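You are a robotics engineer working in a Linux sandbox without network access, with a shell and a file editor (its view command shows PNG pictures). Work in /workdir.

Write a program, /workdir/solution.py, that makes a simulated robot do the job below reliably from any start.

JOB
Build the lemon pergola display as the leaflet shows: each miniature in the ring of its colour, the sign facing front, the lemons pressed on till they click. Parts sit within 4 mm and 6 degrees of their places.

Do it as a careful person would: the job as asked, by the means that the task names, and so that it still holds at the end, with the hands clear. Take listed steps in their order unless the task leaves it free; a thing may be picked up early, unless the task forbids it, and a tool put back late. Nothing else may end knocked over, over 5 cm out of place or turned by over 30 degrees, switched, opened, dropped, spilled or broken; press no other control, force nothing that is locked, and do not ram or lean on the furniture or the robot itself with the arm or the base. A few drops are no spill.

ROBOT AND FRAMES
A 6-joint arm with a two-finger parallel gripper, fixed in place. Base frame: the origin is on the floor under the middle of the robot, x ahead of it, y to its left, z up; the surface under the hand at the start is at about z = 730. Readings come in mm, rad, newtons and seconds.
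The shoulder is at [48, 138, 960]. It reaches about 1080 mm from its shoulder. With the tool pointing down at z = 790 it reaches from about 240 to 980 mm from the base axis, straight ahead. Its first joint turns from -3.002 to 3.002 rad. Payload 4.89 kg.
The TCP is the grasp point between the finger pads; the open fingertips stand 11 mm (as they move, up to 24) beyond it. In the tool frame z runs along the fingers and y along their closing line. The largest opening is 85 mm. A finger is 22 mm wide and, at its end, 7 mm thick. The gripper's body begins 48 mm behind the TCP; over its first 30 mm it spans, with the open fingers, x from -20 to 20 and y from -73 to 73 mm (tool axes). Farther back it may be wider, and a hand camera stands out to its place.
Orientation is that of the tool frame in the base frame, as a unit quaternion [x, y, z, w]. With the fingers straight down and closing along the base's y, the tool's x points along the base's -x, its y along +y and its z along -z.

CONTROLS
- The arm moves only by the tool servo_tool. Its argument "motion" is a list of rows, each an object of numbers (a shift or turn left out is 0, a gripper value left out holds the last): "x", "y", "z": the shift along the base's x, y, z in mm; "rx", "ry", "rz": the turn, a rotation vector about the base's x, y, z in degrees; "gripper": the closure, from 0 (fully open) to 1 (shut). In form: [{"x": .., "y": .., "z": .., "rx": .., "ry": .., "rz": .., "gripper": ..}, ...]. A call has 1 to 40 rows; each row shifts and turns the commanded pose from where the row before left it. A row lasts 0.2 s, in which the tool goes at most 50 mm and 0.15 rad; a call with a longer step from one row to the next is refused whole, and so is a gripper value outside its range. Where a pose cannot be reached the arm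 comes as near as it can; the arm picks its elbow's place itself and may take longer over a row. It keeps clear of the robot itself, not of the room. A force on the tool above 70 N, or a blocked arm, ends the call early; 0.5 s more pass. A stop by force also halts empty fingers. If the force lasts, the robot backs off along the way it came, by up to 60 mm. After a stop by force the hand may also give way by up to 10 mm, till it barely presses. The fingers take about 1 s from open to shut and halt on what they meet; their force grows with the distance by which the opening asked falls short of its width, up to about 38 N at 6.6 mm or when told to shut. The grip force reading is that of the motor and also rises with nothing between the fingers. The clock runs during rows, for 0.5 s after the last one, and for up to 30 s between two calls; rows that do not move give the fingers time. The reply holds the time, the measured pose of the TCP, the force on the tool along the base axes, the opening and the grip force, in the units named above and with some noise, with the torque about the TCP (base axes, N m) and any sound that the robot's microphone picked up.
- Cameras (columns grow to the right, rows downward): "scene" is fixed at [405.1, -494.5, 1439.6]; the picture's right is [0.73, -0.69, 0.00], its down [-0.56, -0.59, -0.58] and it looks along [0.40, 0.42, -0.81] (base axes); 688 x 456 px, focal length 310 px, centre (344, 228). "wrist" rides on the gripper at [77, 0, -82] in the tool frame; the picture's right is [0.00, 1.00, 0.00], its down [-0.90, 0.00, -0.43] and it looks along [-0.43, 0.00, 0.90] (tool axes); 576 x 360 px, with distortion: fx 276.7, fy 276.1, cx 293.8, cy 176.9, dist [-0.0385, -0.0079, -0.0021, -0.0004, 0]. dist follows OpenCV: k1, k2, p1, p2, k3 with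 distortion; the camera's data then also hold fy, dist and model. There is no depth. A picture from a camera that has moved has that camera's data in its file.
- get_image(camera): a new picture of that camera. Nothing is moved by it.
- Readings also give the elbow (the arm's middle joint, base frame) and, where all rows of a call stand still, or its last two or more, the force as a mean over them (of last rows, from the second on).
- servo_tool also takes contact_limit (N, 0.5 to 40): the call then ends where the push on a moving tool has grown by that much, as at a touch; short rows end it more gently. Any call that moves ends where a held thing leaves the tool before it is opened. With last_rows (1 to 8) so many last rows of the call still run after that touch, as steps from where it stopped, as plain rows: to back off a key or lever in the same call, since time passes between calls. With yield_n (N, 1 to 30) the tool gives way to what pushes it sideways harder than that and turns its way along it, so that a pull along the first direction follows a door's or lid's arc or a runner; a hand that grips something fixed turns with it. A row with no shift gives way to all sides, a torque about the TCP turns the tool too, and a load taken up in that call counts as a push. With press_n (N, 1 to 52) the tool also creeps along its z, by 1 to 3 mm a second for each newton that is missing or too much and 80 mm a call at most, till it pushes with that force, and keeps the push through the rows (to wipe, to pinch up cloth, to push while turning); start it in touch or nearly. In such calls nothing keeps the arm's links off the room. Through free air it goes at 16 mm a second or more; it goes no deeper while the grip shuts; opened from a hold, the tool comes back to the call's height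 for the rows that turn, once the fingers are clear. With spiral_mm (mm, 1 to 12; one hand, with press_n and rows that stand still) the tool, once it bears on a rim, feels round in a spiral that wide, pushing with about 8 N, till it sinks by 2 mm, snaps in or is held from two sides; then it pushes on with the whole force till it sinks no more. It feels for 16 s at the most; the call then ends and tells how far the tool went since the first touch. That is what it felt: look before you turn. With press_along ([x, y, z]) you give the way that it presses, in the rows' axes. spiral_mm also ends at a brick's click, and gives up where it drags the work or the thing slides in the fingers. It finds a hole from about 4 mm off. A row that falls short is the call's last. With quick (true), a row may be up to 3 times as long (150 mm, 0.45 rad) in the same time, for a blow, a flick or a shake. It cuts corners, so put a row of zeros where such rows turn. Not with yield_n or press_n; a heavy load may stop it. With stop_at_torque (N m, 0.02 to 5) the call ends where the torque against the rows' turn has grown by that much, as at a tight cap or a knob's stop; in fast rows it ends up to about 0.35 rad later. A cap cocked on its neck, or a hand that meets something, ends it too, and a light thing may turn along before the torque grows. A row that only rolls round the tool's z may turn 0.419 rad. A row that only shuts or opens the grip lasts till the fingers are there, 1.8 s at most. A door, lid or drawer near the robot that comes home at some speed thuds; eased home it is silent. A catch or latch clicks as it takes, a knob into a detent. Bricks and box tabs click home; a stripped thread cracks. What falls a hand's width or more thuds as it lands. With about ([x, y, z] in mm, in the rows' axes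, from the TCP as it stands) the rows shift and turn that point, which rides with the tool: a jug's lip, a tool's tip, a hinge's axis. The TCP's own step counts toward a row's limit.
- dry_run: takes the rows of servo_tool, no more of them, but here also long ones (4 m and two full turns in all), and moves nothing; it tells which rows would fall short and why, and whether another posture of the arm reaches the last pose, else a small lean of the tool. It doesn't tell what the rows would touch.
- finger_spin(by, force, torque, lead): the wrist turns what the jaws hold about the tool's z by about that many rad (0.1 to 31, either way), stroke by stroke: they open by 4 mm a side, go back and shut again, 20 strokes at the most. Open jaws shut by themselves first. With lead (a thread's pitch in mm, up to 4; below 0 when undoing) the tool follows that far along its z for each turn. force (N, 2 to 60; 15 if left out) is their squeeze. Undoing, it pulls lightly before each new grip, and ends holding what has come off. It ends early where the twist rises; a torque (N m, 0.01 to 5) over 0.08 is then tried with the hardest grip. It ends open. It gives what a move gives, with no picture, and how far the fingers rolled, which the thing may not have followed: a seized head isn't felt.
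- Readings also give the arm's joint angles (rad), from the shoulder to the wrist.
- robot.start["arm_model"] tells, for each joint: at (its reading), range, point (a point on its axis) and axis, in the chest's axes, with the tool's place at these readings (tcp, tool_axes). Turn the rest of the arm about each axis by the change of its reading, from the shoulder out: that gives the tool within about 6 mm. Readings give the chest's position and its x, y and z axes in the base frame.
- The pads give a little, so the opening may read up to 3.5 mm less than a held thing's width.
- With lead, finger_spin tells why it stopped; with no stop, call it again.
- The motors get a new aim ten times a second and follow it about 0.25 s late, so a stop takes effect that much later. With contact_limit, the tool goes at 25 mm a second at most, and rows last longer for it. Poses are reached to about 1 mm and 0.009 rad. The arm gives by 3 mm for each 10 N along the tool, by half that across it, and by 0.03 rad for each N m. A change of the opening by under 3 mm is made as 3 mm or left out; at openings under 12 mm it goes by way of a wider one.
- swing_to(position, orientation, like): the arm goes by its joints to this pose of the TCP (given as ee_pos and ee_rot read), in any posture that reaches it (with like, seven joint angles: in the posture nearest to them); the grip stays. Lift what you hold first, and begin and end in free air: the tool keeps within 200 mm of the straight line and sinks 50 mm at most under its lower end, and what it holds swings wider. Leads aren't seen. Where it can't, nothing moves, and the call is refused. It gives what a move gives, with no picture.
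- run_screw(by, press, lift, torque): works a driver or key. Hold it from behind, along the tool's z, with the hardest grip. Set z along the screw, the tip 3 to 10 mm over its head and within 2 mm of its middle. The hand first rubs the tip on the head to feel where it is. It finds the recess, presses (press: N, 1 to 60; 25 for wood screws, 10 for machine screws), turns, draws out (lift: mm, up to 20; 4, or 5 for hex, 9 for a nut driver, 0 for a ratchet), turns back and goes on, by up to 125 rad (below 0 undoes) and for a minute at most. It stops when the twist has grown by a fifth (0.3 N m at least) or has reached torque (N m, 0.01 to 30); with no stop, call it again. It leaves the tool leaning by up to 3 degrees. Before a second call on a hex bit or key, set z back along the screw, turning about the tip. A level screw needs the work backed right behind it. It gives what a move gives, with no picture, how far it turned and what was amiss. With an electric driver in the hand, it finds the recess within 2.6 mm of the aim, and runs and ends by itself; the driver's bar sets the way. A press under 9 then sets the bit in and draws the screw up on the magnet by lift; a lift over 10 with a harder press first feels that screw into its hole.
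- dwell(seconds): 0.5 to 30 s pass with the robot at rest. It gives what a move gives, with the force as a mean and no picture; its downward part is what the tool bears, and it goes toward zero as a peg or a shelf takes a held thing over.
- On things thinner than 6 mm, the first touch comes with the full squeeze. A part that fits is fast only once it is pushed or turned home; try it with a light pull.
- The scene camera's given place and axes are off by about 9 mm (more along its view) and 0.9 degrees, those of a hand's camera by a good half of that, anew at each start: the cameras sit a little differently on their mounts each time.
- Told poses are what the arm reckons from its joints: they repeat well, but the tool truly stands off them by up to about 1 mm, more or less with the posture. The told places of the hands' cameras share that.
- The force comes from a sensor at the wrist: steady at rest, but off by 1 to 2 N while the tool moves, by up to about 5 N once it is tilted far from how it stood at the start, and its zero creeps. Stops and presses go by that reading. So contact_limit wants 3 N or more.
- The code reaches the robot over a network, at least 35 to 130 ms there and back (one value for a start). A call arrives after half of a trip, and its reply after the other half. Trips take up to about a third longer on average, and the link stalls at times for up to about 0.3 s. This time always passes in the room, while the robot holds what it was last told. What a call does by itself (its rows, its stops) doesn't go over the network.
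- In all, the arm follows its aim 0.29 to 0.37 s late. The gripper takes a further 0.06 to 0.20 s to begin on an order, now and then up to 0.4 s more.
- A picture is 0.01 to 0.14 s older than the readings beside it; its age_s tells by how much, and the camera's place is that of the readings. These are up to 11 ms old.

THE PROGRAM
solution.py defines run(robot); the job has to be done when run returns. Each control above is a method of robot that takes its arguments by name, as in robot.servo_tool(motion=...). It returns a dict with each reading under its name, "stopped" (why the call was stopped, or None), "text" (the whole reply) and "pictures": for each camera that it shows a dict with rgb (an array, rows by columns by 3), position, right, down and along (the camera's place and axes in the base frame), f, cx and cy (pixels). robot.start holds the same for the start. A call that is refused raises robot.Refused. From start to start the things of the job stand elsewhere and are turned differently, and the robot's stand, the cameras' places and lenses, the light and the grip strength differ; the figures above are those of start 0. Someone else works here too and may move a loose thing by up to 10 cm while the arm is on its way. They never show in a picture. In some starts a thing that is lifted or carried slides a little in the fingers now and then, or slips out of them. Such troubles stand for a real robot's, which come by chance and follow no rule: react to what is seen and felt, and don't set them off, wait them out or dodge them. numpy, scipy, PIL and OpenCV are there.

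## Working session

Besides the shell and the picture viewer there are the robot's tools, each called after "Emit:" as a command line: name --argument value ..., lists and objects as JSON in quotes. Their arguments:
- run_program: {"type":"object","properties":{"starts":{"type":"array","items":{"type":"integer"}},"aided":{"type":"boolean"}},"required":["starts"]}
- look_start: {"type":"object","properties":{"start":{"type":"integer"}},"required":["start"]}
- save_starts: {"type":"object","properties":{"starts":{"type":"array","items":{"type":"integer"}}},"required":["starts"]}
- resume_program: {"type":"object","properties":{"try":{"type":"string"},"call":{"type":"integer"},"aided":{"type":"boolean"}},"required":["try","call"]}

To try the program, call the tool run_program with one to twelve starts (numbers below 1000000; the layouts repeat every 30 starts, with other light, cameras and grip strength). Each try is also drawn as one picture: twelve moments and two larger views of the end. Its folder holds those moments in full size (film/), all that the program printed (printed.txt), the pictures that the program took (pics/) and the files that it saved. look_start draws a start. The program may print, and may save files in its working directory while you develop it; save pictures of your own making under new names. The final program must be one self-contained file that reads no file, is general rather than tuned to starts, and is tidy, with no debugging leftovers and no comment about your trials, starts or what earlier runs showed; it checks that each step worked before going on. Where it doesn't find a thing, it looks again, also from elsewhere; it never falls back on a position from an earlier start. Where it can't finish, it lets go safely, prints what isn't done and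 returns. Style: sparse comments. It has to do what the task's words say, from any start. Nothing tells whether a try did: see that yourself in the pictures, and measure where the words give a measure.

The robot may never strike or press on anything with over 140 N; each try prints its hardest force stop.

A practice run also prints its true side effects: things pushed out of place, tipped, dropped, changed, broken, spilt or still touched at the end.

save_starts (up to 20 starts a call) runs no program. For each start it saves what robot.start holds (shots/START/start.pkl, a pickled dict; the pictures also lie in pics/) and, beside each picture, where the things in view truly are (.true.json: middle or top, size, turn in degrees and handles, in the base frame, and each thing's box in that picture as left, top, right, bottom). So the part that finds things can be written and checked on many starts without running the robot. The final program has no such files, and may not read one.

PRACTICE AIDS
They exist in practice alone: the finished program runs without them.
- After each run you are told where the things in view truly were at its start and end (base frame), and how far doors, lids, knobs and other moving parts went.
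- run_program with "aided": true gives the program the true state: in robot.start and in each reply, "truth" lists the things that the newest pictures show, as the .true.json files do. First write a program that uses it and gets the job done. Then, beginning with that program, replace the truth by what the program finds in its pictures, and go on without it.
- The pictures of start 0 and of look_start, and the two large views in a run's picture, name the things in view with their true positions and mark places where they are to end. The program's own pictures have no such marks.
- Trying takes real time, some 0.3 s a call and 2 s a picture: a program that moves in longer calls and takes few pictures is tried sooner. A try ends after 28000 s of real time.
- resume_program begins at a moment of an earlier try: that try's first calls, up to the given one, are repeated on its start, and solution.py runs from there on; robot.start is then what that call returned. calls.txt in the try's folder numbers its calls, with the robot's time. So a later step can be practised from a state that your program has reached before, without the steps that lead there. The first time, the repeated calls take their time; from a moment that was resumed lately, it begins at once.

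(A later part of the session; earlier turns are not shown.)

```bash
cd /workdir && cat src/d_find.py
```

```text
# ---------------------------------------------------------------- finding things

class Thing:
    """A shape at a pose; miniatures also have a colour."""

    def __init__(self, shape, pose, colour=None):
        self.shape, self.pose, self.colour = shape, pose, colour

    @property
    def kind(self):
        return self.shape, self.colour

    @property
    def boxes(self):
        return moved(self.pose, self.shape.boxes)

    @property
    def middle(self):
        return apply(self.pose, self.shape.middle)

    def __str__(self):
        return f"{self.colour} {self.shape.name}" if self.colour else self.shape.name


def boxes_of(things):
    return [b for thing in things for b in thing.boxes]


class Ground:
    """A grid over a rectangle of the table, on which pictures are laid out flat."""

    def __init__(self, low, high, step):
        self.step, self.pixels = step, {}
        self.xy = np.stack(np.meshgrid(*[np.arange(a, b, step) for a, b in zip(low, high)], indexing="ij"), -1)
        self.knots = cv2.resize(self.xy, (self.xy.shape[1] // 4, self.xy.shape[0] // 4))

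    def flat(self, view, image, z):
        if (view, z) not in self.pixels:
            points = np.dstack([self.knots, np.full(self.knots.shape[:2], z)])
            self.pixels[view, z] = view.project(points).astype(np.float32)
        return sample(image, cv2.resize(self.pixels[view, z], self.xy.shape[1::-1]))

    def blend(self, views, image_of, z, sharpness=4, least=1e-6):
        """The mean of the views' images on the plane at z; near and steep views count most."""
        total, weight = 0, least
        for view in views:
            height = view.eye[2] - z
            w = (300 * height / (((self.xy - view.eye[:2]) ** 2).sum(2) + height ** 2)) ** sharpness
            w = (w * self.flat(view, view.free, z)).astype(np.float32)[..., None]
            total, weight = total + w * np.atleast_3d(self.flat(view, image_of(view), z)), weight + w
        return np.squeeze(total / weight)

    def votes(self, views, tint, z):
        return self.blend(views, lambda view: view.tint(tint), z, 1, 0.3) / 255

    def disc(self, outer, inner=-1.0):
        n = int(outer / self.step) + 1
        r = np.hypot(*np.mgrid[-n:n + 1, -n:n + 1]) * self.step
        kernel = ((r <= outer) & (r > inner)).astype(np.float32)
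        return kernel / kernel.sum()

    def peaks(self, merit, apart, count, least):
        tops = np.argwhere((merit == ndimage.maximum_filter(merit, int(2 * apart / self.step) + 1)) & (merit > least))
        return sorted(map(tuple, tops), key=lambda top: -merit[top])[:count]

    def spots(self, image, radius, count, least, z):
        """The places of round bright spots."""
        merit = (cv2.filter2D(image, -1, self.disc(radius))
                 - 0.5 * cv2.filter2D(image, -1, self.disc(2.8 * radius, 2 * radius)))
        return [shift(*self.xy[top], z) for top in self.peaks(merit, 1.2 * radius, count, least)]

    def match(self, marks, yaws, z):
        """The pose at which a pattern of marks, given as (image, place, weight), is brightest."""
        best = (-np.inf, None)
        for yaw in yaws:
            R = turn(Z, yaw)
            merit = sum(weight * np.roll(image, -np.rint(R[:2, :2] @ p / self.step).astype(int), (0, 1))
                        for image, p, weight in marks)
            if merit.max() > best[0]:
                best = merit.max(), shift(*self.xy[np.unravel_index(merit.argmax(), merit.shape)], z) @ R
        return best[1]

    def patches(self, image, inner, outer, yaws, count, apart, z):
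        """The poses at which the rectangle inner is brighter than the rest of the rectangle outer."""
        n = int(np.hypot(*np.abs(outer).reshape(2, 2).max(1)) / self.step) + 2
        grid = np.moveaxis(np.mgrid[-n:n + 1, -n:n + 1], 0, -1) * self.step
        best, best_yaw = np.zeros(image.shape), np.zeros(image.shape)
        for yaw in yaws:
            x, y = np.moveaxis(grid @ turn(Z, yaw)[:2, :2], -1, 0)
            a, b = (np.clip(np.min([x - r[0], r[1] - x, y - r[2], r[3] - y], 0) / self.step + 0.5, 0, 1)
                    for r in (inner, outer))
            merit = cv2.filter2D(image.astype(np.float32), -1, a / a.sum() - (b - a) / (b - a).sum())
            best_yaw[merit > best] = yaw
            best = np.maximum(best, merit)
        return [shift(*self.xy[top], z) @ turn(Z, best_yaw[top]) for top in self.peaks(best, apart, count, 1e-3)]


def nearest_views(views, shape, T, count=4, blockers=()):
    points = apply(T, shape.skin[::len(shape.skin) // 30 + 1])
    merits = [view.sees(points, blockers).mean() / norm(view.eye - points.mean(0)) for view in views]
    return [views[k] for k in np.argsort(merits)[::-1][:count] if merits[k] > 0]


def find_plinth(view, z):
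    """The plinth's pose in one view, from its row of rings, its holes and its slot."""
    ground = Ground(view.eye[:2] - [350, 600], view.eye[:2] + [600, 600], 2.0)
    pale = ground.flat(view, view.smooth.min(2), z)
    shown = cv2.erode(ground.flat(view, view.free, z), np.ones((5, 5)))

    def darker(inner, outer):
        return np.clip(cv2.filter2D(pale, -1, outer) / (cv2.filter2D(pale, -1, inner) + 5) - 1, -0.3, 0.6) * shown

    ring = np.minimum(darker(ground.disc(20.6, 16), ground.disc(27, 22)), darker(ground.disc(20.6, 16), ground.disc(12)))
    spot = darker(ground.disc(5), ground.disc(14, 9))
    ring, spot = cv2.dilate(ring, np.ones((3, 3))), cv2.dilate(spot, np.ones((5, 5)))
    marks = [(ring, p, 2) for p in RINGS] + [(spot, p, 1) for p in HOLES]
    marks += [(spot, (x, SLOT_Y), 1) for x in (-50, -25, 0, 25, 50)]
    return fit(PLINTH, ground.match(marks, range(0, 360, 3), z), [view], (6, 6, 6, 0.01, 0.01, 0.05), scan=8)


def find_plinth_again(views, plinth, blockers):
    """The pose of a plinth that may have been shifted, with parts on it; blockers are given in its frame."""
    ground = Ground(plinth[:2, 3] - 330, plinth[:2, 3] + 330, 3.0)
    pale, yaw = ground.blend(views, lambda view: view.log.min(2), plinth[2, 3]), round(heading(plinth[:, 0]))
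    seeds = ground.patches(pale, (-130, 130, -80, 80), (-145, 145, -95, 95), range(yaw - 44, yaw + 45, 2), 3, 20, plinth[2, 3])
    fits = [fit(PLINTH, T, nearest_views(views, PLINTH, T), (8, 8, 0.3, 0, 0, 0.04), 10, moved(T, blockers))
            for T in [plinth] + seeds]
    T, merit = max(fits, key=lambda f: f[1])
    if merit < 0.4:
        raise Trouble("the plinth is not to be seen")
    return T


def find_table(views, ground, image, near, z):
    """The table, from its front and side edges in the image of the ground."""
    across, along = (norm(np.gradient(image, axis=k), axis=2) for k in (0, 1))
    x = ground.xy[:, 0, 0]
    front = x[(np.quantile(across[:, 70:-70], 0.3, axis=1) * (x < near[0])).argmax()]
    sides = np.quantile(along[(x > front + 10) & (x < front + 400)], 0.3, axis=0)
    middle = ground.xy[0, (sides[:-300] + sides[300:]).argmax() + 150, 1]
    return Thing(TABLE, fit(TABLE, shift(front, middle, z), views, (6, 6, 0.1, 0, 0, 0.01), scan=8)[0])


def guess_leaflet(views, ground, where, z):
    """The leaflet's rough pose within a region of the ground, from its two lower rows of drawings."""
    marks = []
    for _, y, height in apply(SLANT, [42 * Z, 128 * Z]):
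        pale = ground.blend(views, lambda view: view.log[..., 2], z + height)
        ink = cv2.morphologyEx(pale, cv2.MORPH_BLACKHAT, (ground.disc(48) > 0).astype(np.uint8))
        ink = np.minimum(cv2.filter2D(np.minimum(ink, 0.6), -1, ground.disc(12)), 0.35) * where
        marks += [(ink, (x + dx, y), 1) for x in (-135, 0, 135) for dx in (-12, 12)]
        marks += [(ink, (x, y), -1) for x in (-195, -185, -80, -55, 60, 198)]
    return ground.match(marks, range(-130, -49, 2), z)


def find_fixtures(views, near, z, earlier=()):
    """The table, the leaflet and the two trays, for the bench around the point near."""
    ground = Ground(near[:2] - [400, 800], near[:2] + [520, 800], 4.0)
    image = ground.blend(views, lambda view: view.log, z)
    table = earlier[0] if earlier else find_table(views, ground, image, near, z)
    front, middle = table.pose[:2, 3]
    top = (ground.xy[..., 0] > front) & (np.abs(ground.xy[..., 1] - middle) < 595)
    back = top & (ground.xy[..., 0] > front + 300) & (norm(ground.xy - near[:2], axis=2) > 160)

    def best(shape, seeds):
        seeds = [(T, 28, 0) for T in seeds] + [(thing.pose, 0, 0.15) for thing in earlier if thing.shape is shape]
        fits = [(*fit(shape, T, nearest_views(views, shape, T), (14, 14, 0.1, 0, 0, 0.04), scan), trust)
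                for T, scan, trust in seeds]
        T, merit, _ = max(fits, key=lambda f: f[1] + f[2], default=(None, 0, 0))
        if merit < 0.3:
            raise Trouble(f"the {shape.name} is not to be seen")
        return Thing(shape, T)

    pages = [guess_leaflet(views, ground, back, z)]
    pages += [pages[0] @ turn(Z, a) for a in (-6, -3, 3, 6)]
    warm = image[..., 0] - image[..., 2]
    boards = ground.patches(top * np.clip(warm - np.median(warm[top]), 0, 0.25), (-142, 142, -148, 148),
                            (-165, 165, -170, 170), range(0, 180, 5), 3, 120, z)
    boards = [T @ turn(Z, a) for T in boards for a in range(0, 360, 90)]
    return table, best(LEAFLET, pages), best(RACK_TRAY, boards), best(RAIL_TRAY, boards)


def resting(shape, place, R, boxes, steepest=0.3):
    """The pose of a shape turned by R with its middle over place, let down onto the boxes along place's x."""
    points = apply(R, shape.skin - shape.middle)
    along = np.linspace(-0.9, 0.9, 41) * points[:, 0].max() * (0.3 if shape is LEMON else 1)
    levels = np.arange(-1, 45, 2.0)
    probes = apply(place, [(x, 0, z) for x in along for z in levels])
    heights = ((distances(boxes, probes) < 0).reshape(len(along), -1) * (levels + 1)).max(1)
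    slopes = np.linspace(-steepest, steepest, 61) * (shape is not LEMON)
    centres = (heights - slopes[:, None] * along).max(1)
    k = (centres + np.abs(slopes)).argmin()
    return place @ shift(z=centres[k] - points[:, 2].min()) @ turn(Y, -np.degrees(slopes[k])) @ R @ shift(*-shape.middle)


def merit_of(thing, views, blockers):
    """How well the views bear out a thing: its outline's support, weighed by its colours."""
    shape, T = thing.shape, thing.pose
    bonus = sum(weight * tinted(views, T, blockers, *mark) for weight, *mark in shape.marks)
    patches = [(shape.tint or thing.colour, shape.core)]
    if shape is SIGN and prone(thing):
        patches = [SIGN_BACK, PRINTED_LEMONS] + patches * int(on_end(thing))
    colour = max(tinted(views, T, blockers, *patch) for patch in patches)
    return (support(shape, T, views, blockers)[0] + bonus) * np.clip(2 * colour - 0.5, 0.1, 1)


def merit_needed(thing, fixtures):
    """The least merit of a true find. The floor, the trays' rails and the things at the back look like parts, too."""
    shape, inland = thing.shape, thing.middle[0] - fixtures[0].pose[0, 3]
    needed = shape.likely + np.interp(inland - 12 * (shape is SIGN), (-6, -2, 8, 440, 560), (1, 0.1, 0, 0, 0.2))
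    if shape is RAFTER and (distances(fixtures[3].boxes[1:], apply(thing.pose, shape.core)) < 16).mean() > 0.7:
        needed += 0.2
    return needed + 0.12 * (shape is SIGN and prone(thing))


def prone(thing):
    return thing.shape not in (BEAM, RAFTER) and thing.pose[2, 2] < 0.9


def on_end(thing):
    return isinstance(thing.shape, Block) and abs(thing.pose[2, 0]) > 0.9


def refit(thing, views, blockers=(), scan=0.0, doubt=1.0):
    """The thing moved onto the views' edges; doubt scales how far it may go."""
    shape = thing.shape
    if shape is SIGN and on_end(thing):
        slack = np.r_[0.2, 3, 4, 0.01, 0.02, 0.04] * doubt
    elif prone(thing):
        slack = np.r_[6, 6, 6, 0.15, 0.1, 0.1 * (shape is SIGN)] * doubt
    else:
        slack = np.r_[6, 6, 2 if shape is SIGN else 6, shape.wobble] * doubt
    T = fit(shape, thing.pose, views, slack, scan, blockers, placed(thing.pose, thing.middle))[0]
    return Thing(shape, T, thing.colour)


def jogged(thing, moves):
    """The thing after each of the moves, which are given in its own axes about its middle."""
    about = thing.pose @ shift(*thing.shape.middle)
    return [Thing(thing.shape, about @ move @ shift(*-thing.shape.middle), thing.colour) for move in moves]


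def identify(guesses, views, blockers, scan, thorough=False):
    """The best of several guesses at one thing, fitted, and its merit."""
    def best_of(things):
        return max(things, key=lambda thing: merit_of(thing, views, blockers))

    def bettered(thing, moves, reach=0.0):
        return best_of([thing] + [refit(other, views, blockers, reach) for other in jogged(thing, moves)])

    best = best_of(refit(guess, views, blockers, scan) for guess in guesses)
    shape = best.shape
    if thorough:
        best = best_of([best] + [refit(guess, views, blockers, 3.0) for guess in (guesses[0], best_of(guesses))])
    if shape is SIGN or (thorough and (isinstance(shape, Block) or (shape is POST and prone(best)))):
        # Long parallel edges are easily taken for one another.
        along, up = (Z, X) if shape is POST else (X, Z)
        if thorough and not on_end(best):
            slid = best_of(jogged(best, [shift(*d * along) for d in range(-60, 61, 2)]))
            best = best_of([refit(slid, views, blockers), best])
        best = bettered(best, [shift(*y * Y + z * up) for y in range(-8, 9, 4) for z in (-7, -2, 2, 7)])
    best = bettered(best, shape.flips, 3.0)
    if shape is POST and prone(best):
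        # On a tray of the same wood, only its outline shows the pin.
        both = [best] + [refit(other, views, blockers) for other in jogged(best, shape.flips)]
        pins = [support(PIN, thing.pose, views, blockers)[0] for thing in both]
        best = both[int(pins[1] > pins[0] + 0.08)]
    if shape is SIGN:
        both = jogged(best, [np.eye(4), turn(Y, 180)])
        leaves = [tinted(views, thing.pose, blockers, *PRINTED_LEAVES) for thing in both]
        best = both[int(leaves[1] > leaves[0] + 0.3)]
    if thorough and shape is LEMON:
        # A lemon may lean on an edge at any angle.
        for size in (25, 10):
            best = bettered(best, [turn(X, a) @ turn(Y, b) for a, b in product((-size, 0, size), repeat=2)], 4.0)
    return best, merit_of(best, views, blockers)


def ways_to_rest(shape, place, boxes):
    """The poses in which a lemon or a flat-faced part may lie at a place."""
    if shape is LEMON:
        return [place @ shift(z=TRAY_HEIGHT)] + [resting(shape, place @ turn(Z, yaw), turn(Y, 90), boxes)
                                                 for yaw in range(0, 360, 30)]
    rolls = {BEAM: (0, 30, -30), RAFTER: (0, 90), SIGN: (90, 72, 108, -90, -72, -108)}.get(shape, ())
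    turns = [turn(X, roll) for roll in rolls] + [turn(Z, 180) @ turn(X, roll) for roll in rolls if roll < -45]
    poses = [resting(shape, place, R, boxes, steepest) for R in turns for steepest in (0.02, 0.3)]
    return poses[::2] + [T for level, T in zip(poses[::2], poses[1::2]) if angle(T[:3, 0], level[:3, 0]) > 2]


def guesses_for(shape, colour, ground, views, fixtures, plinth, raised):
    """Where parts of a kind may be: for each spot, the ways in which one could rest there.

    raised is how far above the usual heights to look.
    """
    table_z, boxes = fixtures[0].pose[2, 3], boxes_of([*fixtures[2:], plinth])
    z, upright, lying = table_z + raised, np.eye(4), turn(Y, 90)

    def bars(tint, length, width):
        ridges = []
        for height in (12, 28 - raised / 2):
            dark = -ground.blend(views, lambda view: view.log[..., 2], z + height)
            ridge = cv2.morphologyEx(dark, cv2.MORPH_TOPHAT, (ground.disc(22) > 0).astype(np.uint8))
            ridges.append(np.minimum(ridge, 0.8) * ground.votes(views, tint, z + height))
        x, y = length / 2, width / 2 + raised / 7
        seeds = ground.patches(np.sqrt(np.mean(ridges, 0)), (-x, x, -y, y), (-x - 30, x + 30, -y - 4, y + 4),
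                               range(0, 180, 2), 16, 8, table_z)
        # Two bars side by side make a single ridge.
        return seeds + [T @ shift(y=aside) for T in seeds[:8] for aside in (-12, 12) if not raised]

    def spots(tint, heights, radius, count, least):
        return ground.spots(np.min([ground.votes(views, tint, z + h) for h in heights], 0), radius, count, least, table_z)

    if shape is BOTTLE:
        for T in spots(colour, [106], 7, 2, 0.3):
            yield [resting(shape, T, upright, boxes)]
        for T in spots(colour, [19], 7, 3, 0.4):
            yield [resting(shape, T @ turn(Z, yaw) @ shift(x=-44), lying, boxes) for yaw in range(0, 360, 15)]
    elif shape is POST:
        for T in spots("dark", [55, 100, 145], 5, 7, 0.2):
            yield [T @ shift(z=TRAY_HEIGHT)]
        for T in bars("brown", 156, 14):
            yield [resting(shape, T @ turn(Z, yaw) @ shift(x=15), lying, boxes) for yaw in (0, 180)]
    elif shape is LEMON:
        for T in spots("yellow", [21], 12, 9, 0.3):
            yield ways_to_rest(shape, T, boxes)
    elif shape is SIGN:
        yield [fixtures[3].pose @ T for T in IN_HOLDER]
        yield [plinth.pose @ T for T in ON_END]
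        for T in ground.patches(ground.votes(views, "clay", z + 46), (-65, 65, -3, 3), (-85, 85, -9, 9),
                                range(0, 180, 3), 3, 10, table_z):
            yield [resting(shape, T, upright, boxes)]
        for tint in ("clay", "white"):
            for T in ground.patches(ground.votes(views, tint, z + 10), (-62, 62, -19, 19), (-75, 75, -31, 31),
                                    range(0, 180, 4), 3, 25, table_z):
                yield ways_to_rest(shape, T, boxes)
    else:
        for T in bars(shape.tint, shape.size[0], 22 if shape is BEAM else 17):
            yield ways_to_rest(shape, T, boxes)


def overlaps(thing, boxes):
    """Whether a thing stands in the boxes by more than the doubt in its place."""
    core = apply(thing.pose, thing.shape.middle + 0.6 * (thing.shape.skin - thing.shape.middle))
    return (distances(boxes, core) < (-4 if thing.shape is SIGN and prone(thing) else 0)).mean() > 0.08


def find_parts(wanted, views, fixtures, built, earlier=(), misses=()):
    """Looks for the wanted parts, given as (shape, colour); gives those that it finds.

    earlier: where parts were seen before; misses: finds that a near look did not bear out.
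    """
    def refuted(thing):
        return sum(t.shape is thing.shape and norm(t.middle - thing.middle) < 15 for t in misses)

    def guesses():
        yield from ((thing.kind, [thing.pose]) for thing in earlier)
        for kind, raised in product(dict.fromkeys(wanted), (0, 22)):
            if sought[kind]:
                yield from ((kind, poses) for poses in guesses_for(*kind, ground, views, fixtures, built[0], raised))

    table = fixtures[0].pose[:3, 3]
    ground = Ground(table[:2] - [30, 600], table[:2] + [640, 600], 2.0)
    sought, known, trays = Counter(wanted), boxes_of(built), boxes_of(fixtures[2:])
    candidates = [(-0.05, thing) for thing in earlier if not refuted(thing)]
    for (shape, colour), poses in guesses():
        if sought[shape, colour] and distances(known, apply(poses[0], shape.middle)[None])[0] > 1:
            near = nearest_views(views, shape, poses[0], 4, known)
            thing, merit = identify([Thing(shape, T, colour) for T in poses], near, known + trays, 9.0)
            margin = merit - merit_needed(thing, fixtures)
            thing.merit = merit  # DEV
            if margin > -0.08:
                candidates.append((margin - 0.15 * refuted(thing), thing))
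            if margin > 0.2 and not refuted(thing) and not overlaps(thing, known + boxes_of(fixtures)):
                known = known + thing.boxes
                sought[shape, colour] -= 1
    found, sought = [], Counter(wanted)
    for _, thing in sorted(candidates, key=lambda c: -c[0]):
        if sought[thing.kind] and not overlaps(thing, boxes_of([*fixtures, *built, *found])):
            found.append(thing)
            sought[thing.kind] -= 1
    return found
```

```bash
cd /workdir && cat src/e_arm.py src/f_plan.py; sed -n 438,465p src/h_build.py
```

```text
# ---------------------------------------------------------------- the arm

class Kinematics:
    """The six joints of the arm, in the posture that it starts in: elbow up, wrist not flipped."""

    def __init__(self, start):
        model = start["arm_model"]
        real = [0, 1, 3, 4, 5, 6]
        points = np.array(model["point"])[real] + start["chest position"]
        axes = np.array(model["axis"])[real]
        self.limits = np.array(model["range"])[real]
        self.base = points[0]
        self.upper, self.fore = (norm(np.cross(points[k + 1] - points[k], axes[1])) for k in (1, 2))
        self.aside = (points[4] - points[0]) @ axes[1]
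        self.wrist = (points[4] - points[5]) @ axes[4]
        self.hand = (np.array(model["tcp"]) + start["chest position"] - points[4]) @ axes[5]

    def solve(self, T):
        """The joint angles for a tool pose, or None."""
        x, z = T[:3, 0], T[:3, 2]
        centre = T[:3, 3] - self.hand * z - self.base
        if norm(centre[:2]) < self.aside + 60:
            return None
        pan = np.arctan2(centre[1], centre[0]) - np.arcsin(self.aside / norm(centre[:2]))
        out, left = np.array([np.cos(pan), np.sin(pan), 0]), np.array([-np.sin(pan), np.cos(pan), 0])
        back = unit(np.cross(left, z))
        joint = centre + self.wrist * back
        r, h = joint @ out, joint[2]
        cosine = (r * r + h * h - self.upper ** 2 - self.fore ** 2) / (2 * self.upper * self.fore)
        if abs(cosine) > 1:
            return None
        elbow = np.arccos(cosine)
        lift = np.arctan2(r, h) - np.arctan2(self.fore * np.sin(elbow), self.upper + self.fore * cosine)
        nod = lift + elbow + np.pi / 2 - (np.arctan2(-back @ out, -back[2]) + np.pi / 2) % (2 * np.pi) + np.pi / 2
        q = np.array([pan, lift, elbow, nod, np.arccos(np.clip(left @ z, -1, 1)),
                      np.arctan2(np.cross(back, x) @ z, back @ x)])
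        spare = np.minimum(q - self.limits[:, 0], self.limits[:, 1] - q)
        # Bent further, the wrist would meet the forearm.
        bend = np.interp(abs(q[3] - 2.3), (1.2, 2.2), (2.5, 2.2))
        return q if (spare > [0.1, 0.1, 0.2, 0.1, 0.05, 0.06]).all() and 0.22 < q[4] < bend else None

    def chain(self, q):
        """The elbow, the three joints of the wrist and the tool's pose."""
        out, left = np.array([np.cos(q[0]), np.sin(q[0]), 0]), np.array([-np.sin(q[0]), np.cos(q[0]), 0])

        def along(a):
            return np.sin(a) * out + np.cos(a) * Z

        elbow = self.base + self.upper * along(q[1])
        first = elbow + self.fore * along(q[1] + q[2])
        back = -along(q[1] + q[2] - q[3] + np.pi / 2)
        second = first + self.aside * left
        third = second - self.wrist * back
        z = np.cos(q[4]) * left + np.sin(q[4]) * np.cross(back, left)
        x = np.cos(q[5]) * back + np.sin(q[5]) * np.cross(z, back)
        T = shift(*third + self.hand * z)
        T[:3, :3] = np.c_[x, np.cross(z, x), z]
        return elbow, first, second, third, T

    def spheres(self, q):
        """Centres and radii of spheres that cover the forearm and the wrist."""
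        elbow, first, second, third, T = self.chain(q)
        z = T[:3, 2]
        links = [(elbow, first, 50, 9), (first - 0.16 * (second - first), second, 52, 5),
                 (second - 0.2 * (third - second), third, 48, 4), (third - 25 * z, third + 80 * z, 45, 4)]
        return (np.vstack([np.linspace(a, b, n) for a, b, _, n in links]),
                np.concatenate([np.full(n, r) for _, _, r, n in links]))


class Arm:
    """Moves the tool and keeps the last readings and the commanded pose."""

    def __init__(self, robot):
        self.robot = robot
        self.kin = Kinematics(robot.start)
        self.mount, self.white = np.eye(4), 220.0
        self.clicks = 0
        self.note(robot.start)
        self.aim = self.pose.copy()

    def note(self, reply):
        self.reply = reply
        self.pose = placed(twist(np.r_[0, 0, 0, Rotation.from_quat(reply["ee_rot"]).as_rotvec()]), reply["ee_pos"])
        self.opening = reply["gripper_width"]
        heard = " ".join(row for row in reply["text"].splitlines() if row.startswith("heard"))
        self.clicks += "snap" in heard or "click" in heard

    def path(self, start, goal, step=45.0):
        """Poses along the straight line to the goal, turning the way that the joints allow."""
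        a, b = self.kin.solve(start), self.kin.solve(goal)
        way = goal[:3, 3] - start[:3, 3]
        spin = rotvec(goal @ inv(start))
        by_joints = a is not None and b is not None and (norm(spin) > 0.6 or abs(b[5] - a[5]) > 2)
        n = int(norm(way) / step + 0.999) or 1
        while True:
            poses = []
            for t in np.arange(1, n) / n:
                R = self.kin.chain(a + t * (b - a))[4] if by_joints else twist(np.r_[0, 0, 0, t * spin]) @ start
                poses.append(placed(R, start[:3, 3] + t * way))
            poses.append(goal)
            widest = max(norm(rotvec(q @ inv(p))) for p, q in zip([start] + poses, poses))
            if widest < 0.145 or n > 150:
                return poses
            n = max(n + 1, int(n * widest / 0.145))

    def send(self, poses, opening=None, **options):
        """Runs through the poses; tells whether the tool got to the last one unstopped."""
        for k in range(0, len(poses), 40):
            rows, last = [], self.aim
            for T in poses[k:k + 40]:
                step = np.r_[T[:3, 3] - last[:3, 3], np.degrees(rotvec(T @ inv(last)))]
                rows.append(dict(zip(("x", "y", "z", "rx", "ry", "rz"), step.tolist())))
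                last = T
            if opening is not None:
                rows[0]["gripper"] = float(np.clip(1 - opening / 85, 0, 1))
            try:
                self.note(self.robot.servo_tool(motion=rows, **options))
            except self.robot.Refused as refusal:
                raise Trouble(f"a move was refused ({refusal})") from refusal
            if self.reply["stopped"] or (norm(self.pose[:3, 3] - last[:3, 3]) > 12 and norm(self.reply["force"]) < 9):
                way = [self.aim] + poses[k:k + 40]
                way = [placed(b, p) for a, b in zip(way, way[1:]) for p in np.linspace(a[:3, 3], b[:3, 3], 30)]
                on_line = min(way, key=lambda T: norm((T - self.pose)[:3, 3]))
                self.aim = on_line if "row's line" in self.reply["text"] else self.pose.copy()
                if 'as much as was asked' not in str(self.reply['stopped']): note('STOP', self.reply["stopped"], self.reply["force"], (self.pose - last)[:3, 3], [l for l in self.reply['text'].split('\n')[9:] if not l.startswith(('chest', 'joints allow', 'elbow'))])  # DEV
                return False
            self.aim = last
        return True

    def go(self, goal, step=45.0, opening=None, **options):
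        return self.send(self.path(self.aim, goal, step), opening, **options)

    def resync(self):
        """Counts further moves from where the tool really is."""
        self.aim = self.pose.copy()

    def creep(self, goal, point, tolerance=0.35):
        """Shifts the tool until a point that rides with it stands where it would at the goal."""
        for _ in range(4):
            miss = apply(goal, point) - apply(self.pose, point)
            note('   creep', miss, 1000 * rotvec(self.pose @ inv(goal)))  # DEV
            if norm(miss[:2]) < tolerance and abs(miss[2]) < 1.2:
                return
            self.go(shift(*miss * (0.8 if norm(miss) < 2 else 1)) @ self.aim, 2.0, contact_limit=5)

    def push(self, force, depth):
        """Goes down until the push has grown by so much."""
        return self.go(shift(z=-depth) @ self.aim, 1.5 if force < 10 else 2.5, contact_limit=force)

    def ease(self):
        """Takes a lasting downward push off the tool."""
        if self.reply["force"][2] > 7:
            self.go(shift(z=self.pose[2, 3] - self.aim[2, 3]) @ self.aim, 3)

    def grip(self, opening):
        self.note(self.robot.servo_tool(motion=[{"gripper": float(np.clip(1 - opening / 85, 0, 1))}]))

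    def look(self):
        picture = self.robot.get_image(camera="wrist")["pictures"]["wrist"]
        return View(picture, self.pose, self.opening, self.mount, self.white)


def camera_pose(target, distance, yaw, lean):
    """The tool pose whose camera looks at the target from that far, leaning from the vertical towards yaw."""
    R = downward(yaw, lean - 25.5)
    sight = apply(turn(Z, yaw) @ turn(Y, -lean), -Z)
    return placed(R, np.asarray(target) - distance * sight - apply(R, CAMERA_AT))


# ---------------------------------------------------------------- holds and places

class Hold:
    """A way to hold a part: the fingertips reach depth past the point, the pads are width apart."""

    def __init__(self, cost, point, R, depth, width, spare):
        self.cost, self.width, self.opening = cost, width, round(width + spare)
        self.tool = placed(R, np.add(point, (depth - fingertip(width)) * R[:3, 2]))


@lru_cache(maxsize=None)
def holds_for(shape, quarter=0):
    """The holds for a part, best first; a bar may lie some quarter turns from upright."""
    holds = []
    for (spare, extra), pitch in product(((14, 0), (7, 3)), range(-135, 136, 15)):
        cost, R, slant = extra + abs(pitch) / 15, downward(0, pitch), np.radians(abs(pitch))
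        if shape is BOTTLE:
            if abs(pitch) <= 60:
                holds.append(Hold(cost, (0, 0, 95), R, 14 - abs(pitch) / 8, 17.7, spare))
            if abs(pitch) >= 30:
                holds.append(Hold(cost - 0.5, (0, 0, 48), R, 7, 30, spare))
        elif shape is POST:
            if abs(pitch) <= 60:
                holds.append(Hold(cost, (0, 0, 138), R, 17, 13.5, spare))
            if abs(pitch) >= 30:
                holds.append(Hold(cost, (0, 0, 100), R, (4.8 - 11 * abs(np.cos(slant))) / np.sin(slant), 13.5, spare))
        elif shape is LEMON:
            holds.append(Hold(extra + abs(pitch) / 60 + 0.7 * (pitch < 0), (0, 0, 20), R, 7, 29.8, spare))
        elif abs(pitch) <= (90 if shape is SIGN and quarter % 2 == 0 else 45):
            lying = shift(*shape.middle) @ turn(X, -90 * quarter)
            width, height = shape.size[1:][::(-1) ** quarter]
            ends = [x for x in (52, -52, 70, -70, 110, -110) if abs(x) < shape.size[0] / 2 - 12]
            for x, side, shallow in product([0, 12, -12, 25, -25, 45, -45] + ends, (0, 180), (0, 3.5, 6)):
                low = max(min(2.2, height - 5) - height / 2, height / 2 - 13.4) + shallow
                point = (x * np.cos(np.radians(side)), 0, low + 11 * np.sin(slant) * (height < 30))
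                best = -12 if shape is RAFTER else 0
                if low < height / 2 - 3:
                    holds.append(Hold(cost + abs(x - best) / 20 + shallow / 2, apply(lying, point),
                                      lying @ turn(Z, side) @ R, 0, width, spare))
    if shape is LEMON:
        # Skewed holds serve only to fetch a lemon out of a corner.
        for skew, pitch in product(range(0, 360, 15), range(-30, 31, 15)):
            R = downward(0, 90) @ turn(Z, skew) @ turn(Y, pitch)
            cost = 16 + abs(pitch) / 15 + 2 * abs(np.sin(np.radians(2 * skew)))
            holds.append(Hold(cost, shape.middle, R, 4.5, np.ptp(shape.skin @ R[:3, 1]), 9))
    holds = [hold for hold in holds if gap(shape.boxes, apply(hold.tool, hand_skin(85)[2][0])) > 5]
    return sorted(holds, key=lambda hold: hold.cost)


def quarter_of(thing):
    """How many quarter turns about its length a flat-faced part lies from upright."""
    if isinstance(thing.shape, Turned) or on_end(thing):
        return 0
    return round(heading(thing.pose[2, 2:0:-1]) / 90) % 4


def rolled(shape, T, degrees):
    return T @ shift(*shape.middle) @ turn(X, degrees) @ shift(*-shape.middle)


def settled(thing):
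    """The thing once it has tipped onto its nearest face."""
    shape, T = thing.shape, thing.pose
    if isinstance(shape, Block) and not on_end(thing):
        flat = rolled(shape, T, 90 * quarter_of(thing) - heading(T[2, 2:0:-1]))
        T = shift(z=apply(T, shape.skin)[:, 2].min() - apply(flat, shape.skin)[:, 2].min()) @ flat
    return Thing(shape, T, thing.colour)


def variants(shape, T):
    """The poses in which a part looks the same as at T."""
    if isinstance(shape, Turned):
        level = heading(T[2, :2]) if abs(T[2, 2]) < 0.9 else 0
        return [T @ turn(Z, level + a) for a in range(0, 360, 15)]
    return [T] if shape is SIGN else [T, T @ turn(Z, 180)]


def nearest_variant(shape, T, like):
    if isinstance(shape, Turned):
        return placed(swing(like[:3, 2], T[:3, 2]) @ like, T[:3, 3])
    return min(variants(shape, T), key=lambda V: norm(rotvec(V @ inv(like))))


class Site:
    """A place in the display: its part, its pose on the plinth, how far the part sinks in, and what it rests on."""

    def __init__(self, shape, x, y, z, sink, colour=None, on=(), yaw=0):
        self.shape, self.colour, self.sink, self.on = shape, colour, sink, on
        self.kind, self.plan, self.part = (shape, colour), shift(x, y, z) @ turn(Z, yaw), None
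        self.clicked = self.doubtful = False

    def bearings(self, plinth):
        """The points on which the part rests: where they are, and where they should be."""
        pairs = []
        for site in self.on:
            nominal, actual, point = plinth @ site.plan, site.part.pose, (0, 0, 180)
            if site.shape is BEAM:
                actual, point = nearest_variant(BEAM, actual, nominal), (self.plan[0, 3], 0, 0)
            pairs.append((apply(actual, point), apply(nominal, point)))
        return np.swapaxes(pairs, 0, 1)

    def pose(self, plinth):
        """Where the part belongs, given how the parts under it really stand."""
        T = plinth @ self.plan
        if not self.on:
            return T
        points = self.bearings(plinth)[0]
        R = turn(Z, heading(points[1] - points[0])) if len(points) == 2 else T
        return placed(R, np.r_[points.mean(0)[:2], T[2, 3]])

    def leaning(self, plinth):
        """The site under this one whose part stands too far out of line, or None."""
        actual, nominal = self.bearings(plinth)[..., :2]
        leans, spread = norm(actual - nominal, axis=1), norm(actual[-1] - actual[0]) - norm(nominal[-1] - nominal[0])
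        play = 2.2 if self.shape is BEAM else 1.3
        return self.on[leans.argmax()] if abs(spread) > play or leans.max() > play + 1.3 else None

    def __str__(self):
        x, y = self.plan[:2, 3]
        return f"{Thing(self.shape, self.plan, self.colour)} at ({x:.0f}, {y:.0f}) on the plinth"


POST_SINK, SIGN_SINK, LEMON_SINK = 22.0, 10.0, 12.7


def sites_in_order(colours):
    """The places of all parts, in the order of the leaflet."""
    shoulder = 157.2 - POST_SINK
    bottles = [Site(BOTTLE, x, y, -8, 8, colour) for (x, y), colour in zip(RINGS, colours)]
    posts = [Site(POST, x, y, -POST_SINK, POST_SINK) for x, y in HOLES]
    beams = [Site(BEAM, 0, HOLES[k][1], shoulder + 7.8, 30, on=posts[k:k + 2]) for k in (0, 2)]
    rafters = [Site(RAFTER, x, 0, shoulder + 11.9, 12, on=beams, yaw=90) for x in NOTCHES]
    lemons = [Site(LEMON, x, y, 186 - POST_SINK - LEMON_SINK, LEMON_SINK, on=[beams[y > 0]]) for x, y in HOLES]
    return bottles + [Site(SIGN, 0, SLOT_Y, -SIGN_SINK, SIGN_SINK)] + posts + beams + rafters + lemons



    def press_home(self, site):
        """Presses on top of a part with the shut fingers, a lemon until it clicks."""
        arm, part = self.arm, site.part
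        tall = part.shape.skin[:, 2].max()
        if not self.touch(part, apply(part.pose, (0, 0, tall))):
            return
        seated, clicks = apply(site.pose(self.plinth.pose), (0, 0, tall))[2], arm.clicks
        note('touch', apply(arm.pose, fingertip(0) * Z)[2] - seated, arm.reply["force"])  # DEV
        for force in (20, 35, 50) if part.shape is LEMON else (20, 35):
            arm.send([arm.aim] * 6, press_n=force, press_along=[0, 0, -1])
            high = apply(arm.pose, fingertip(0) * Z)[2] - seated
            note('press', force, 'high', high, arm.reply["force"], arm.clicks - clicks)  # DEV
            if arm.clicks > clicks or (part.shape is not LEMON and high < 1):
                break
        self.lift_off()
        site.clicked = part.shape is LEMON and arm.clicks > clicks

    def bears(self, site):
        return any(site in other.on for other in self.sites if other.part)

    def judge(self, site, views, slack):
        """What the views tell of a placed part: it is "good", "high", "astray" or "gone"; None where they are unclear."""
        def credit(thing):
            """A clear outline counts even where a sheen hides the colour."""
            return max(merit_of(thing, views, blockers), support(shape, thing.pose, views, blockers)[0] - 0.25)

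        part, shape = site.part, site.shape
```

```bash
cd /workdir && cat src/g_bench.py
```

```text
# ---------------------------------------------------------------- moving and looking

# Spots to look at from high above, counted from the plinth, and how far to lean.
SWEEP = [(-40, -200, 12), (-40, -370, 12), (150, -380, 28), (150, -200, 28), (170, 30, 32), (140, 230, 28),
         (140, 420, 28), (-60, 420, 12), (-60, 230, 12)]
SWEEP_JOGS = np.array([(0, 0, 0), (30, 45, 8), (-30, -25, -5)])
BACK_SWEEP = [(280, 440, 42), (260, 220, 40), (260, 0, 40), (280, -220, 40), (280, -400, 42)]


class Bench:
    """What is known of the bench, and the ways to move and look about on it."""

    def __init__(self, robot):
        self.arm = Arm(robot)
        self.fixtures, self.loose, self.sites, self.misses, self.snags = (), [], [], [], []
        self.plinth = self.held = self.hold = self.origin = self.view = None
        self.sweeps, self.failed = 0, Counter()

    def built(self):
        return [self.plinth] + [site.part for site in self.sites if site.part]

    def standing(self, *without):
        """The boxes of all things on the table."""
        return boxes_of(t for t in [*self.fixtures[1:], *self.built(), *self.loose] if t not in without)

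    def obstacles(self, *without):
        table, leaflet = self.fixtures[:2]
        room = table.boxes + moved(table.pose, ROOM) + moved(shift(*self.arm.kin.base), STAND)
        return self.standing(*without) + room + [(B, half + 8) for B, half in leaflet.boxes]

    def clearance(self, T, opening, boxes, load=None):
        """The room around the arm, the hand and its load at a pose; below zero where it can't be taken."""
        q = self.arm.kin.solve(T)
        if q is None:
            return -99.0
        centres, radii = self.arm.kin.spheres(q)
        body = apply(T, hand_skin(85)[2][0][::7])
        room = min((distances(boxes, centres) - radii).min() - 10,
                   (norm(body[:, None] - centres[:9], axis=2) - radii[:9]).min() + 10)
        for points, margin in hand_skin(round(opening)) + ([] if load is None else [(load, 0)]):
            if room > 0:
                room = min(room, gap(boxes, apply(T, points)) - margin)
        return room

    def load(self):
        return self.held and apply(self.held.pose, self.held.shape.skin[::3])

    def raised(self, T, z):
        """The pose lifted to z, and drawn in towards the shoulder as far as the reach needs."""
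        T = placed(T, np.r_[T[:2, 3], max(z, T[2, 3])])
        inward = unit((self.arm.kin.base - T[:3, 3]) * [1, 1, 0])
        poses = (shift(*inward * d) @ T for d in range(0, 330, 15))
        return next((P for P in poses if self.arm.kin.solve(shift(*-8 * inward) @ P) is not None), T)

    def routes(self, start, goal):
        """Ways to try, as lists of stops: straight, low, over the top, and with a swing aside at either end."""
        def aside(T, way):
            pan, inward = [(0, 0), (12, 0), (0, 0.1), (-12, 0)][way]
            P = shift(*base) @ turn(Z, pan) @ shift(*-base - inward * (T[:3, 3] - base) * [1, 1, 0]) @ T
            return self.raised(P, T[2, 3] + 30) if way else T

        def clear(T):
            """The height at which the tool and its load pass over all loose parts, wherever these may be by now."""
            hang = 25 if self.held is None else T[2, 3] - apply(T, self.load())[:, 2].min()
            return max(apply(t.pose, t.shape.skin)[:, 2].max() for t in [*self.loose, *self.fixtures[2:]]) + hang + 20

        base, length = self.arm.kin.base, norm((goal - start)[:2, 3])
        top = max(start[2, 3], goal[2, 3], clear(start) * (length > 200))
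        if top < min(start[2, 3], goal[2, 3]) + 60 or length <= 200:
            yield [goal]
        elif self.held and max(start[2, 3], clear(start)) < goal[2, 3] - 60:
            # A load is carried no higher than it has to be.
            direct = self.arm.path(start, goal, 30)
            for short in (120, 190, 260):
                if short < length - 60:
                    T = min(direct, key=lambda P: abs(norm((goal - P)[:2, 3]) - short))
                    foot = placed(T, np.r_[T[:2, 3], max(start[2, 3], clear(T) + 8)])
                    yield [self.raised(start, clear(start) + 8), foot, self.raised(foot, top + 10), goal]
        for asides in [(0, 0), (0, 1), (1, 0), (1, 1), (2, 0), (0, 2), (3, 0), (0, 3)]:
            out, back = map(aside, (start, goal), asides)
            for z in top + np.array([0, 40, 90, 150, 220]):
                a, b = self.raised(out, z), self.raised(back, z)
                yield [out, a, b, back, goal]
                inner = self.raised(placed(downward(), self.plinth.pose[:3, 3] * [0.6, 1, 1]), z)
                yield [out, a, inner, b, back, goal]

    def travel(self, goal, opening=None):
        """Takes the hand to a pose by a way that is clear of everything known."""
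        start, boxes, load = self.arm.aim, self.obstacles(), self.load()
        width = max(self.arm.opening, opening or 0)
        ends = [(T, self.clearance(T, width, boxes, load)) for T in (start, goal)]
        if ends[1][1] < -4:
            raise Trouble("there is no room for the hand")
        legs = {}

        def spare(poses):
            """How much of the room that it should have a way keeps."""
            joints = [self.arm.kin.solve(T) for T in poses]
            if any(q is None for q in joints[1:]):
                return 0
            if np.abs(np.diff([q for q in joints if q is not None], axis=0)).max(initial=0) > 0.7:
                return 0
            least = 1
            for T in poses[1:]:
                need = min([22] + [min(room - 2, 5) + 0.12 * (norm((T - E)[:2, 3]) + 80 * norm(rotvec(T @ inv(E))))
                                   for E, room in ends])
                least = min(least, 1 - (need - self.clearance(T, width, boxes, load)) / max(need, 1))
                if least < 0.3:
                    break
            return least

        def leg(a, b):
            key = a.tobytes() + b.tobytes()
            if key not in legs:
                poses = self.arm.path(a, b, 30 if self.held else 40)
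                legs[key] = spare([a] + poses), poses + [b] * 2
            return legs[key]

        for care in (1, 0.6, 0.3):
            for stops in self.routes(start, goal):
                pairs = [(a, b) for a, b in zip([start] + stops, stops) if not np.allclose(a, b, atol=1e-3)]
                if all(leg(a, b)[0] >= care for a, b in pairs):
                    if care < 1: note('tight way', care)  # DEV
                    if not self.arm.send([T for a, b in pairs for T in leg(a, b)[1]][:-2], opening):
                        raise Trouble(f"the arm was stopped on its way ({self.arm.reply['stopped']})")
                    return
        raise Trouble("there is no clear way for the arm")

    def look(self):
        self.view = self.arm.look()
        return self.view

    def look_at(self, thing, earlier=(), distance=190):
        """Takes a near picture of a thing, from another side than the earlier views."""
        shape, target = thing.shape, thing.middle
        points = apply(thing.pose, shape.skin[::len(shape.skin) // 25 + 1])
        corners = apply(thing.pose, shape.middle + skin([(np.eye(4), shape.size / 2 + 6)], 999))
        now, boxes, blockers = self.arm.kin.solve(self.arm.aim), self.obstacles(), self.standing(thing)
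        side = unit(np.cross(Z, thing.pose[:3, 0]))
        # Only its face tells which edge of the sign is its top.
        unread = shape is SIGN and on_end(thing)
        camera, options = inv(self.view.tool) @ self.view.pose, []
        for yaw, pitch, aside, far in product(range(0, 360, 30), (-15, 5, 25, 45), (0, -0.5, 0.5), (1, 1.3, 1.7)):
            R = downward(yaw, pitch)
            sight = (R @ camera)[:3, :3] @ unit(np.array([aside, -0.12, 1]))
            T = placed(R, target - far * distance * sight - apply(R, camera[:3, 3]))
            q = self.arm.kin.solve(T)
            if q is not None:
                apart = min([angle(sight, target - view.eye) for view in earlier], default=90)
                facing = sight @ thing.pose[:3, 1] if unread else abs(sight @ side)
                edge_on = 6 * max(0, 0.5 - facing) if isinstance(shape, Block) else 0
                options.append((0.25 * np.abs(q - now).max() if now is not None else 0, max(0, 45 - apart) / 12,
                                1.5 * far, abs(angle(sight, -Z) - 33) / 25, 0.3 * abs(aside), edge_on, T))
        best = (np.inf, None)
        for *costs, T in sorted(options, key=lambda o: sum(o[:-1])):
            if sum(costs) >= best[0]:
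                break
            view = self.view.moved_to(T)
            cost = sum(costs) + 4 * (1 - view.sees(points, blockers).mean()) + 3 * (1 - view.sees(corners).mean())
            if cost < best[0] and self.clearance(T, 85, boxes) > 25:
                best = cost, T
        if best[1] is None:
            raise Trouble(f"the {thing} can't be looked at")
        self.travel(best[1], 85)
        return self.look()

    def look_twice(self, thing):
        first = self.look_at(thing)
        return [first, self.look_at(thing, [first])]

    def aim_at(self, target, height, lean, yaw=0):
        """A pose that looks at the target from a height, leaning more where the reach is short."""
        for more in range(0, 41, 4):
            way = yaw if more == 0 else heading(target - self.arm.kin.base) * min(1, more / 12)
            T = camera_pose(target, height / np.cos(np.radians(lean + more)), way, lean + more)
            if self.arm.kin.solve(shift(x=10) @ T) is not None:
                return T
        return None

    def fly(self, T):
        if self.fixtures:
            self.travel(T, 85)
        elif not self.arm.go(T, opening=85):
            raise Trouble("the arm was stopped on its way")

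    def sweep(self, centre, offsets):
        """Pictures of the whole bench, from high above it."""
        views = []
        for dx, dy, lean in offsets:
            T = self.aim_at(centre + [dx, dy, 0], 335, lean)
            if T is not None and (not self.fixtures or self.clearance(T, 85, self.obstacles()) > 20):
                self.fly(T)
                views.append(self.look())
        return views

    def settle_in(self):
        """Finds the plinth, calibrates the camera on it, and looks over the bench."""
        ahead = np.array([690.0, -60.0, TABLE_Z])
        for dx, dy in ((0, 0), (-60, -150), (-60, 150), (100, 0)):
            self.fly(self.aim_at(ahead + [dx, dy, 0], 420, 20))
            views = [self.look()]
            T, merit = find_plinth(views[0], TABLE_Z + PLINTH_HEIGHT)
            if merit > 0.55:
                break
        else:
            raise Trouble("the plinth is not to be seen")
        for distance, yaw, lean in ((230, 0, 8), (260, 0, 45), (220, -75, 20), (220, 75, 20)):
            P = camera_pose(T[:3, 3], distance, yaw, lean)
            if self.arm.kin.solve(P) is not None:
                self.fly(P)
                views.append(self.look())
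        self.arm.mount, T = calibrate(views, T, self.arm.mount)
        self.arm.white = np.median([sample(v.rgb, v.project(apply(T, [line((-80, 50, 0), (80, 50, 0))[0]])))[0]
                                    for v in views[1:]], (0, 1))
        self.fly(placed(downward(), np.r_[T[:2, 3] - [80, 0], T[2, 3] + 240]))
        views += self.sweep(T[:3, 3] - PLINTH_HEIGHT * Z, SWEEP)
        shown = [v for v in views if support(PLINTH, T, [v])[1] > 100]
        self.arm.mount, T = calibrate(shown, T, self.arm.mount)
        for view in views:
            view.adjust(self.arm.mount, self.arm.white)
        self.plinth = Thing(PLINTH, T)
        self.sites = sites_in_order(ring_colours(views[1:5], T))
        centre = T[:3, 3] - PLINTH_HEIGHT * Z
        try:
            self.fixtures = find_fixtures(views, centre, centre[2])
        except Trouble:
            views += self.sweep(centre, SWEEP + SWEEP_JOGS[1])
            self.fixtures = find_fixtures(views, centre, centre[2])
        self.search(views)
        note('settled', self.arm.mount[:3, 3], T[:3, 3], heading(T[:, 0]), len(self.loose), [s.colour for s in self.sites[:5]])  # DEV

    def wanted(self):
        return [site.kind for site in self.sites if not site.part]

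    def search(self, views):
        """Finds the loose parts in the views, and looks further back on the bench where some are missing."""
        self.loose = find_parts(self.wanted(), views, self.fixtures, self.built(), self.loose, self.misses)
        if len(self.loose) < len(self.wanted()):
            views += self.sweep(apply(self.fixtures[0].pose, (190, 0, 0)), BACK_SWEEP)
            self.loose = find_parts(self.wanted(), views, self.fixtures, self.built(), self.loose, self.misses)

    def survey(self):
        """Looks over the whole bench again, since things are not where they were."""
        table, old = self.fixtures[0].pose, self.plinth.pose
        self.sweeps += 1
        spots = [(0, 0, 8), (0, -90, 16), *SWEEP, (0, 90, 16)] + SWEEP_JOGS[self.sweeps % 3]
        views = self.sweep(apply(table, (190, 0, 0)), spots)
        self.shift_display(find_plinth_again(views, old, moved(inv(old), boxes_of(self.built()[1:]))))
        with suppress(Trouble):
            self.fixtures = find_fixtures(views, self.plinth.pose[:3, 3], table[2, 3], self.fixtures)
        self.search(views)
        note('surveyed', len(self.loose), len(self.wanted()), (self.plinth.pose - old)[:3, 3], things=self.loose, views=views)  # DEV

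    def shift_display(self, plinth):
        change = plinth @ inv(self.plinth.pose)
        for thing in self.built():
            thing.pose = change @ thing.pose


def ring_colours(views, plinth):
    """The colour of each ring on the plinth."""
    misses = []
    for x, y in RINGS:
        points = apply(plinth, circle(x, y, 0, 19, 24)[0])
        pixels = np.vstack([sample(v.log, v.project(points)[None])[0][v.sees(points)] for v in views])
        hue = cv2.cvtColor(np.exp(np.median(pixels, 0))[None, None], cv2.COLOR_RGB2HSV)[0, 0, 0]
        misses.append([abs((hue - TINTS[colour][0] + 180) % 360 - 180) for colour in COLOURS])
    return [COLOURS[k] for k in linear_sum_assignment(np.square(misses))[1]]
```

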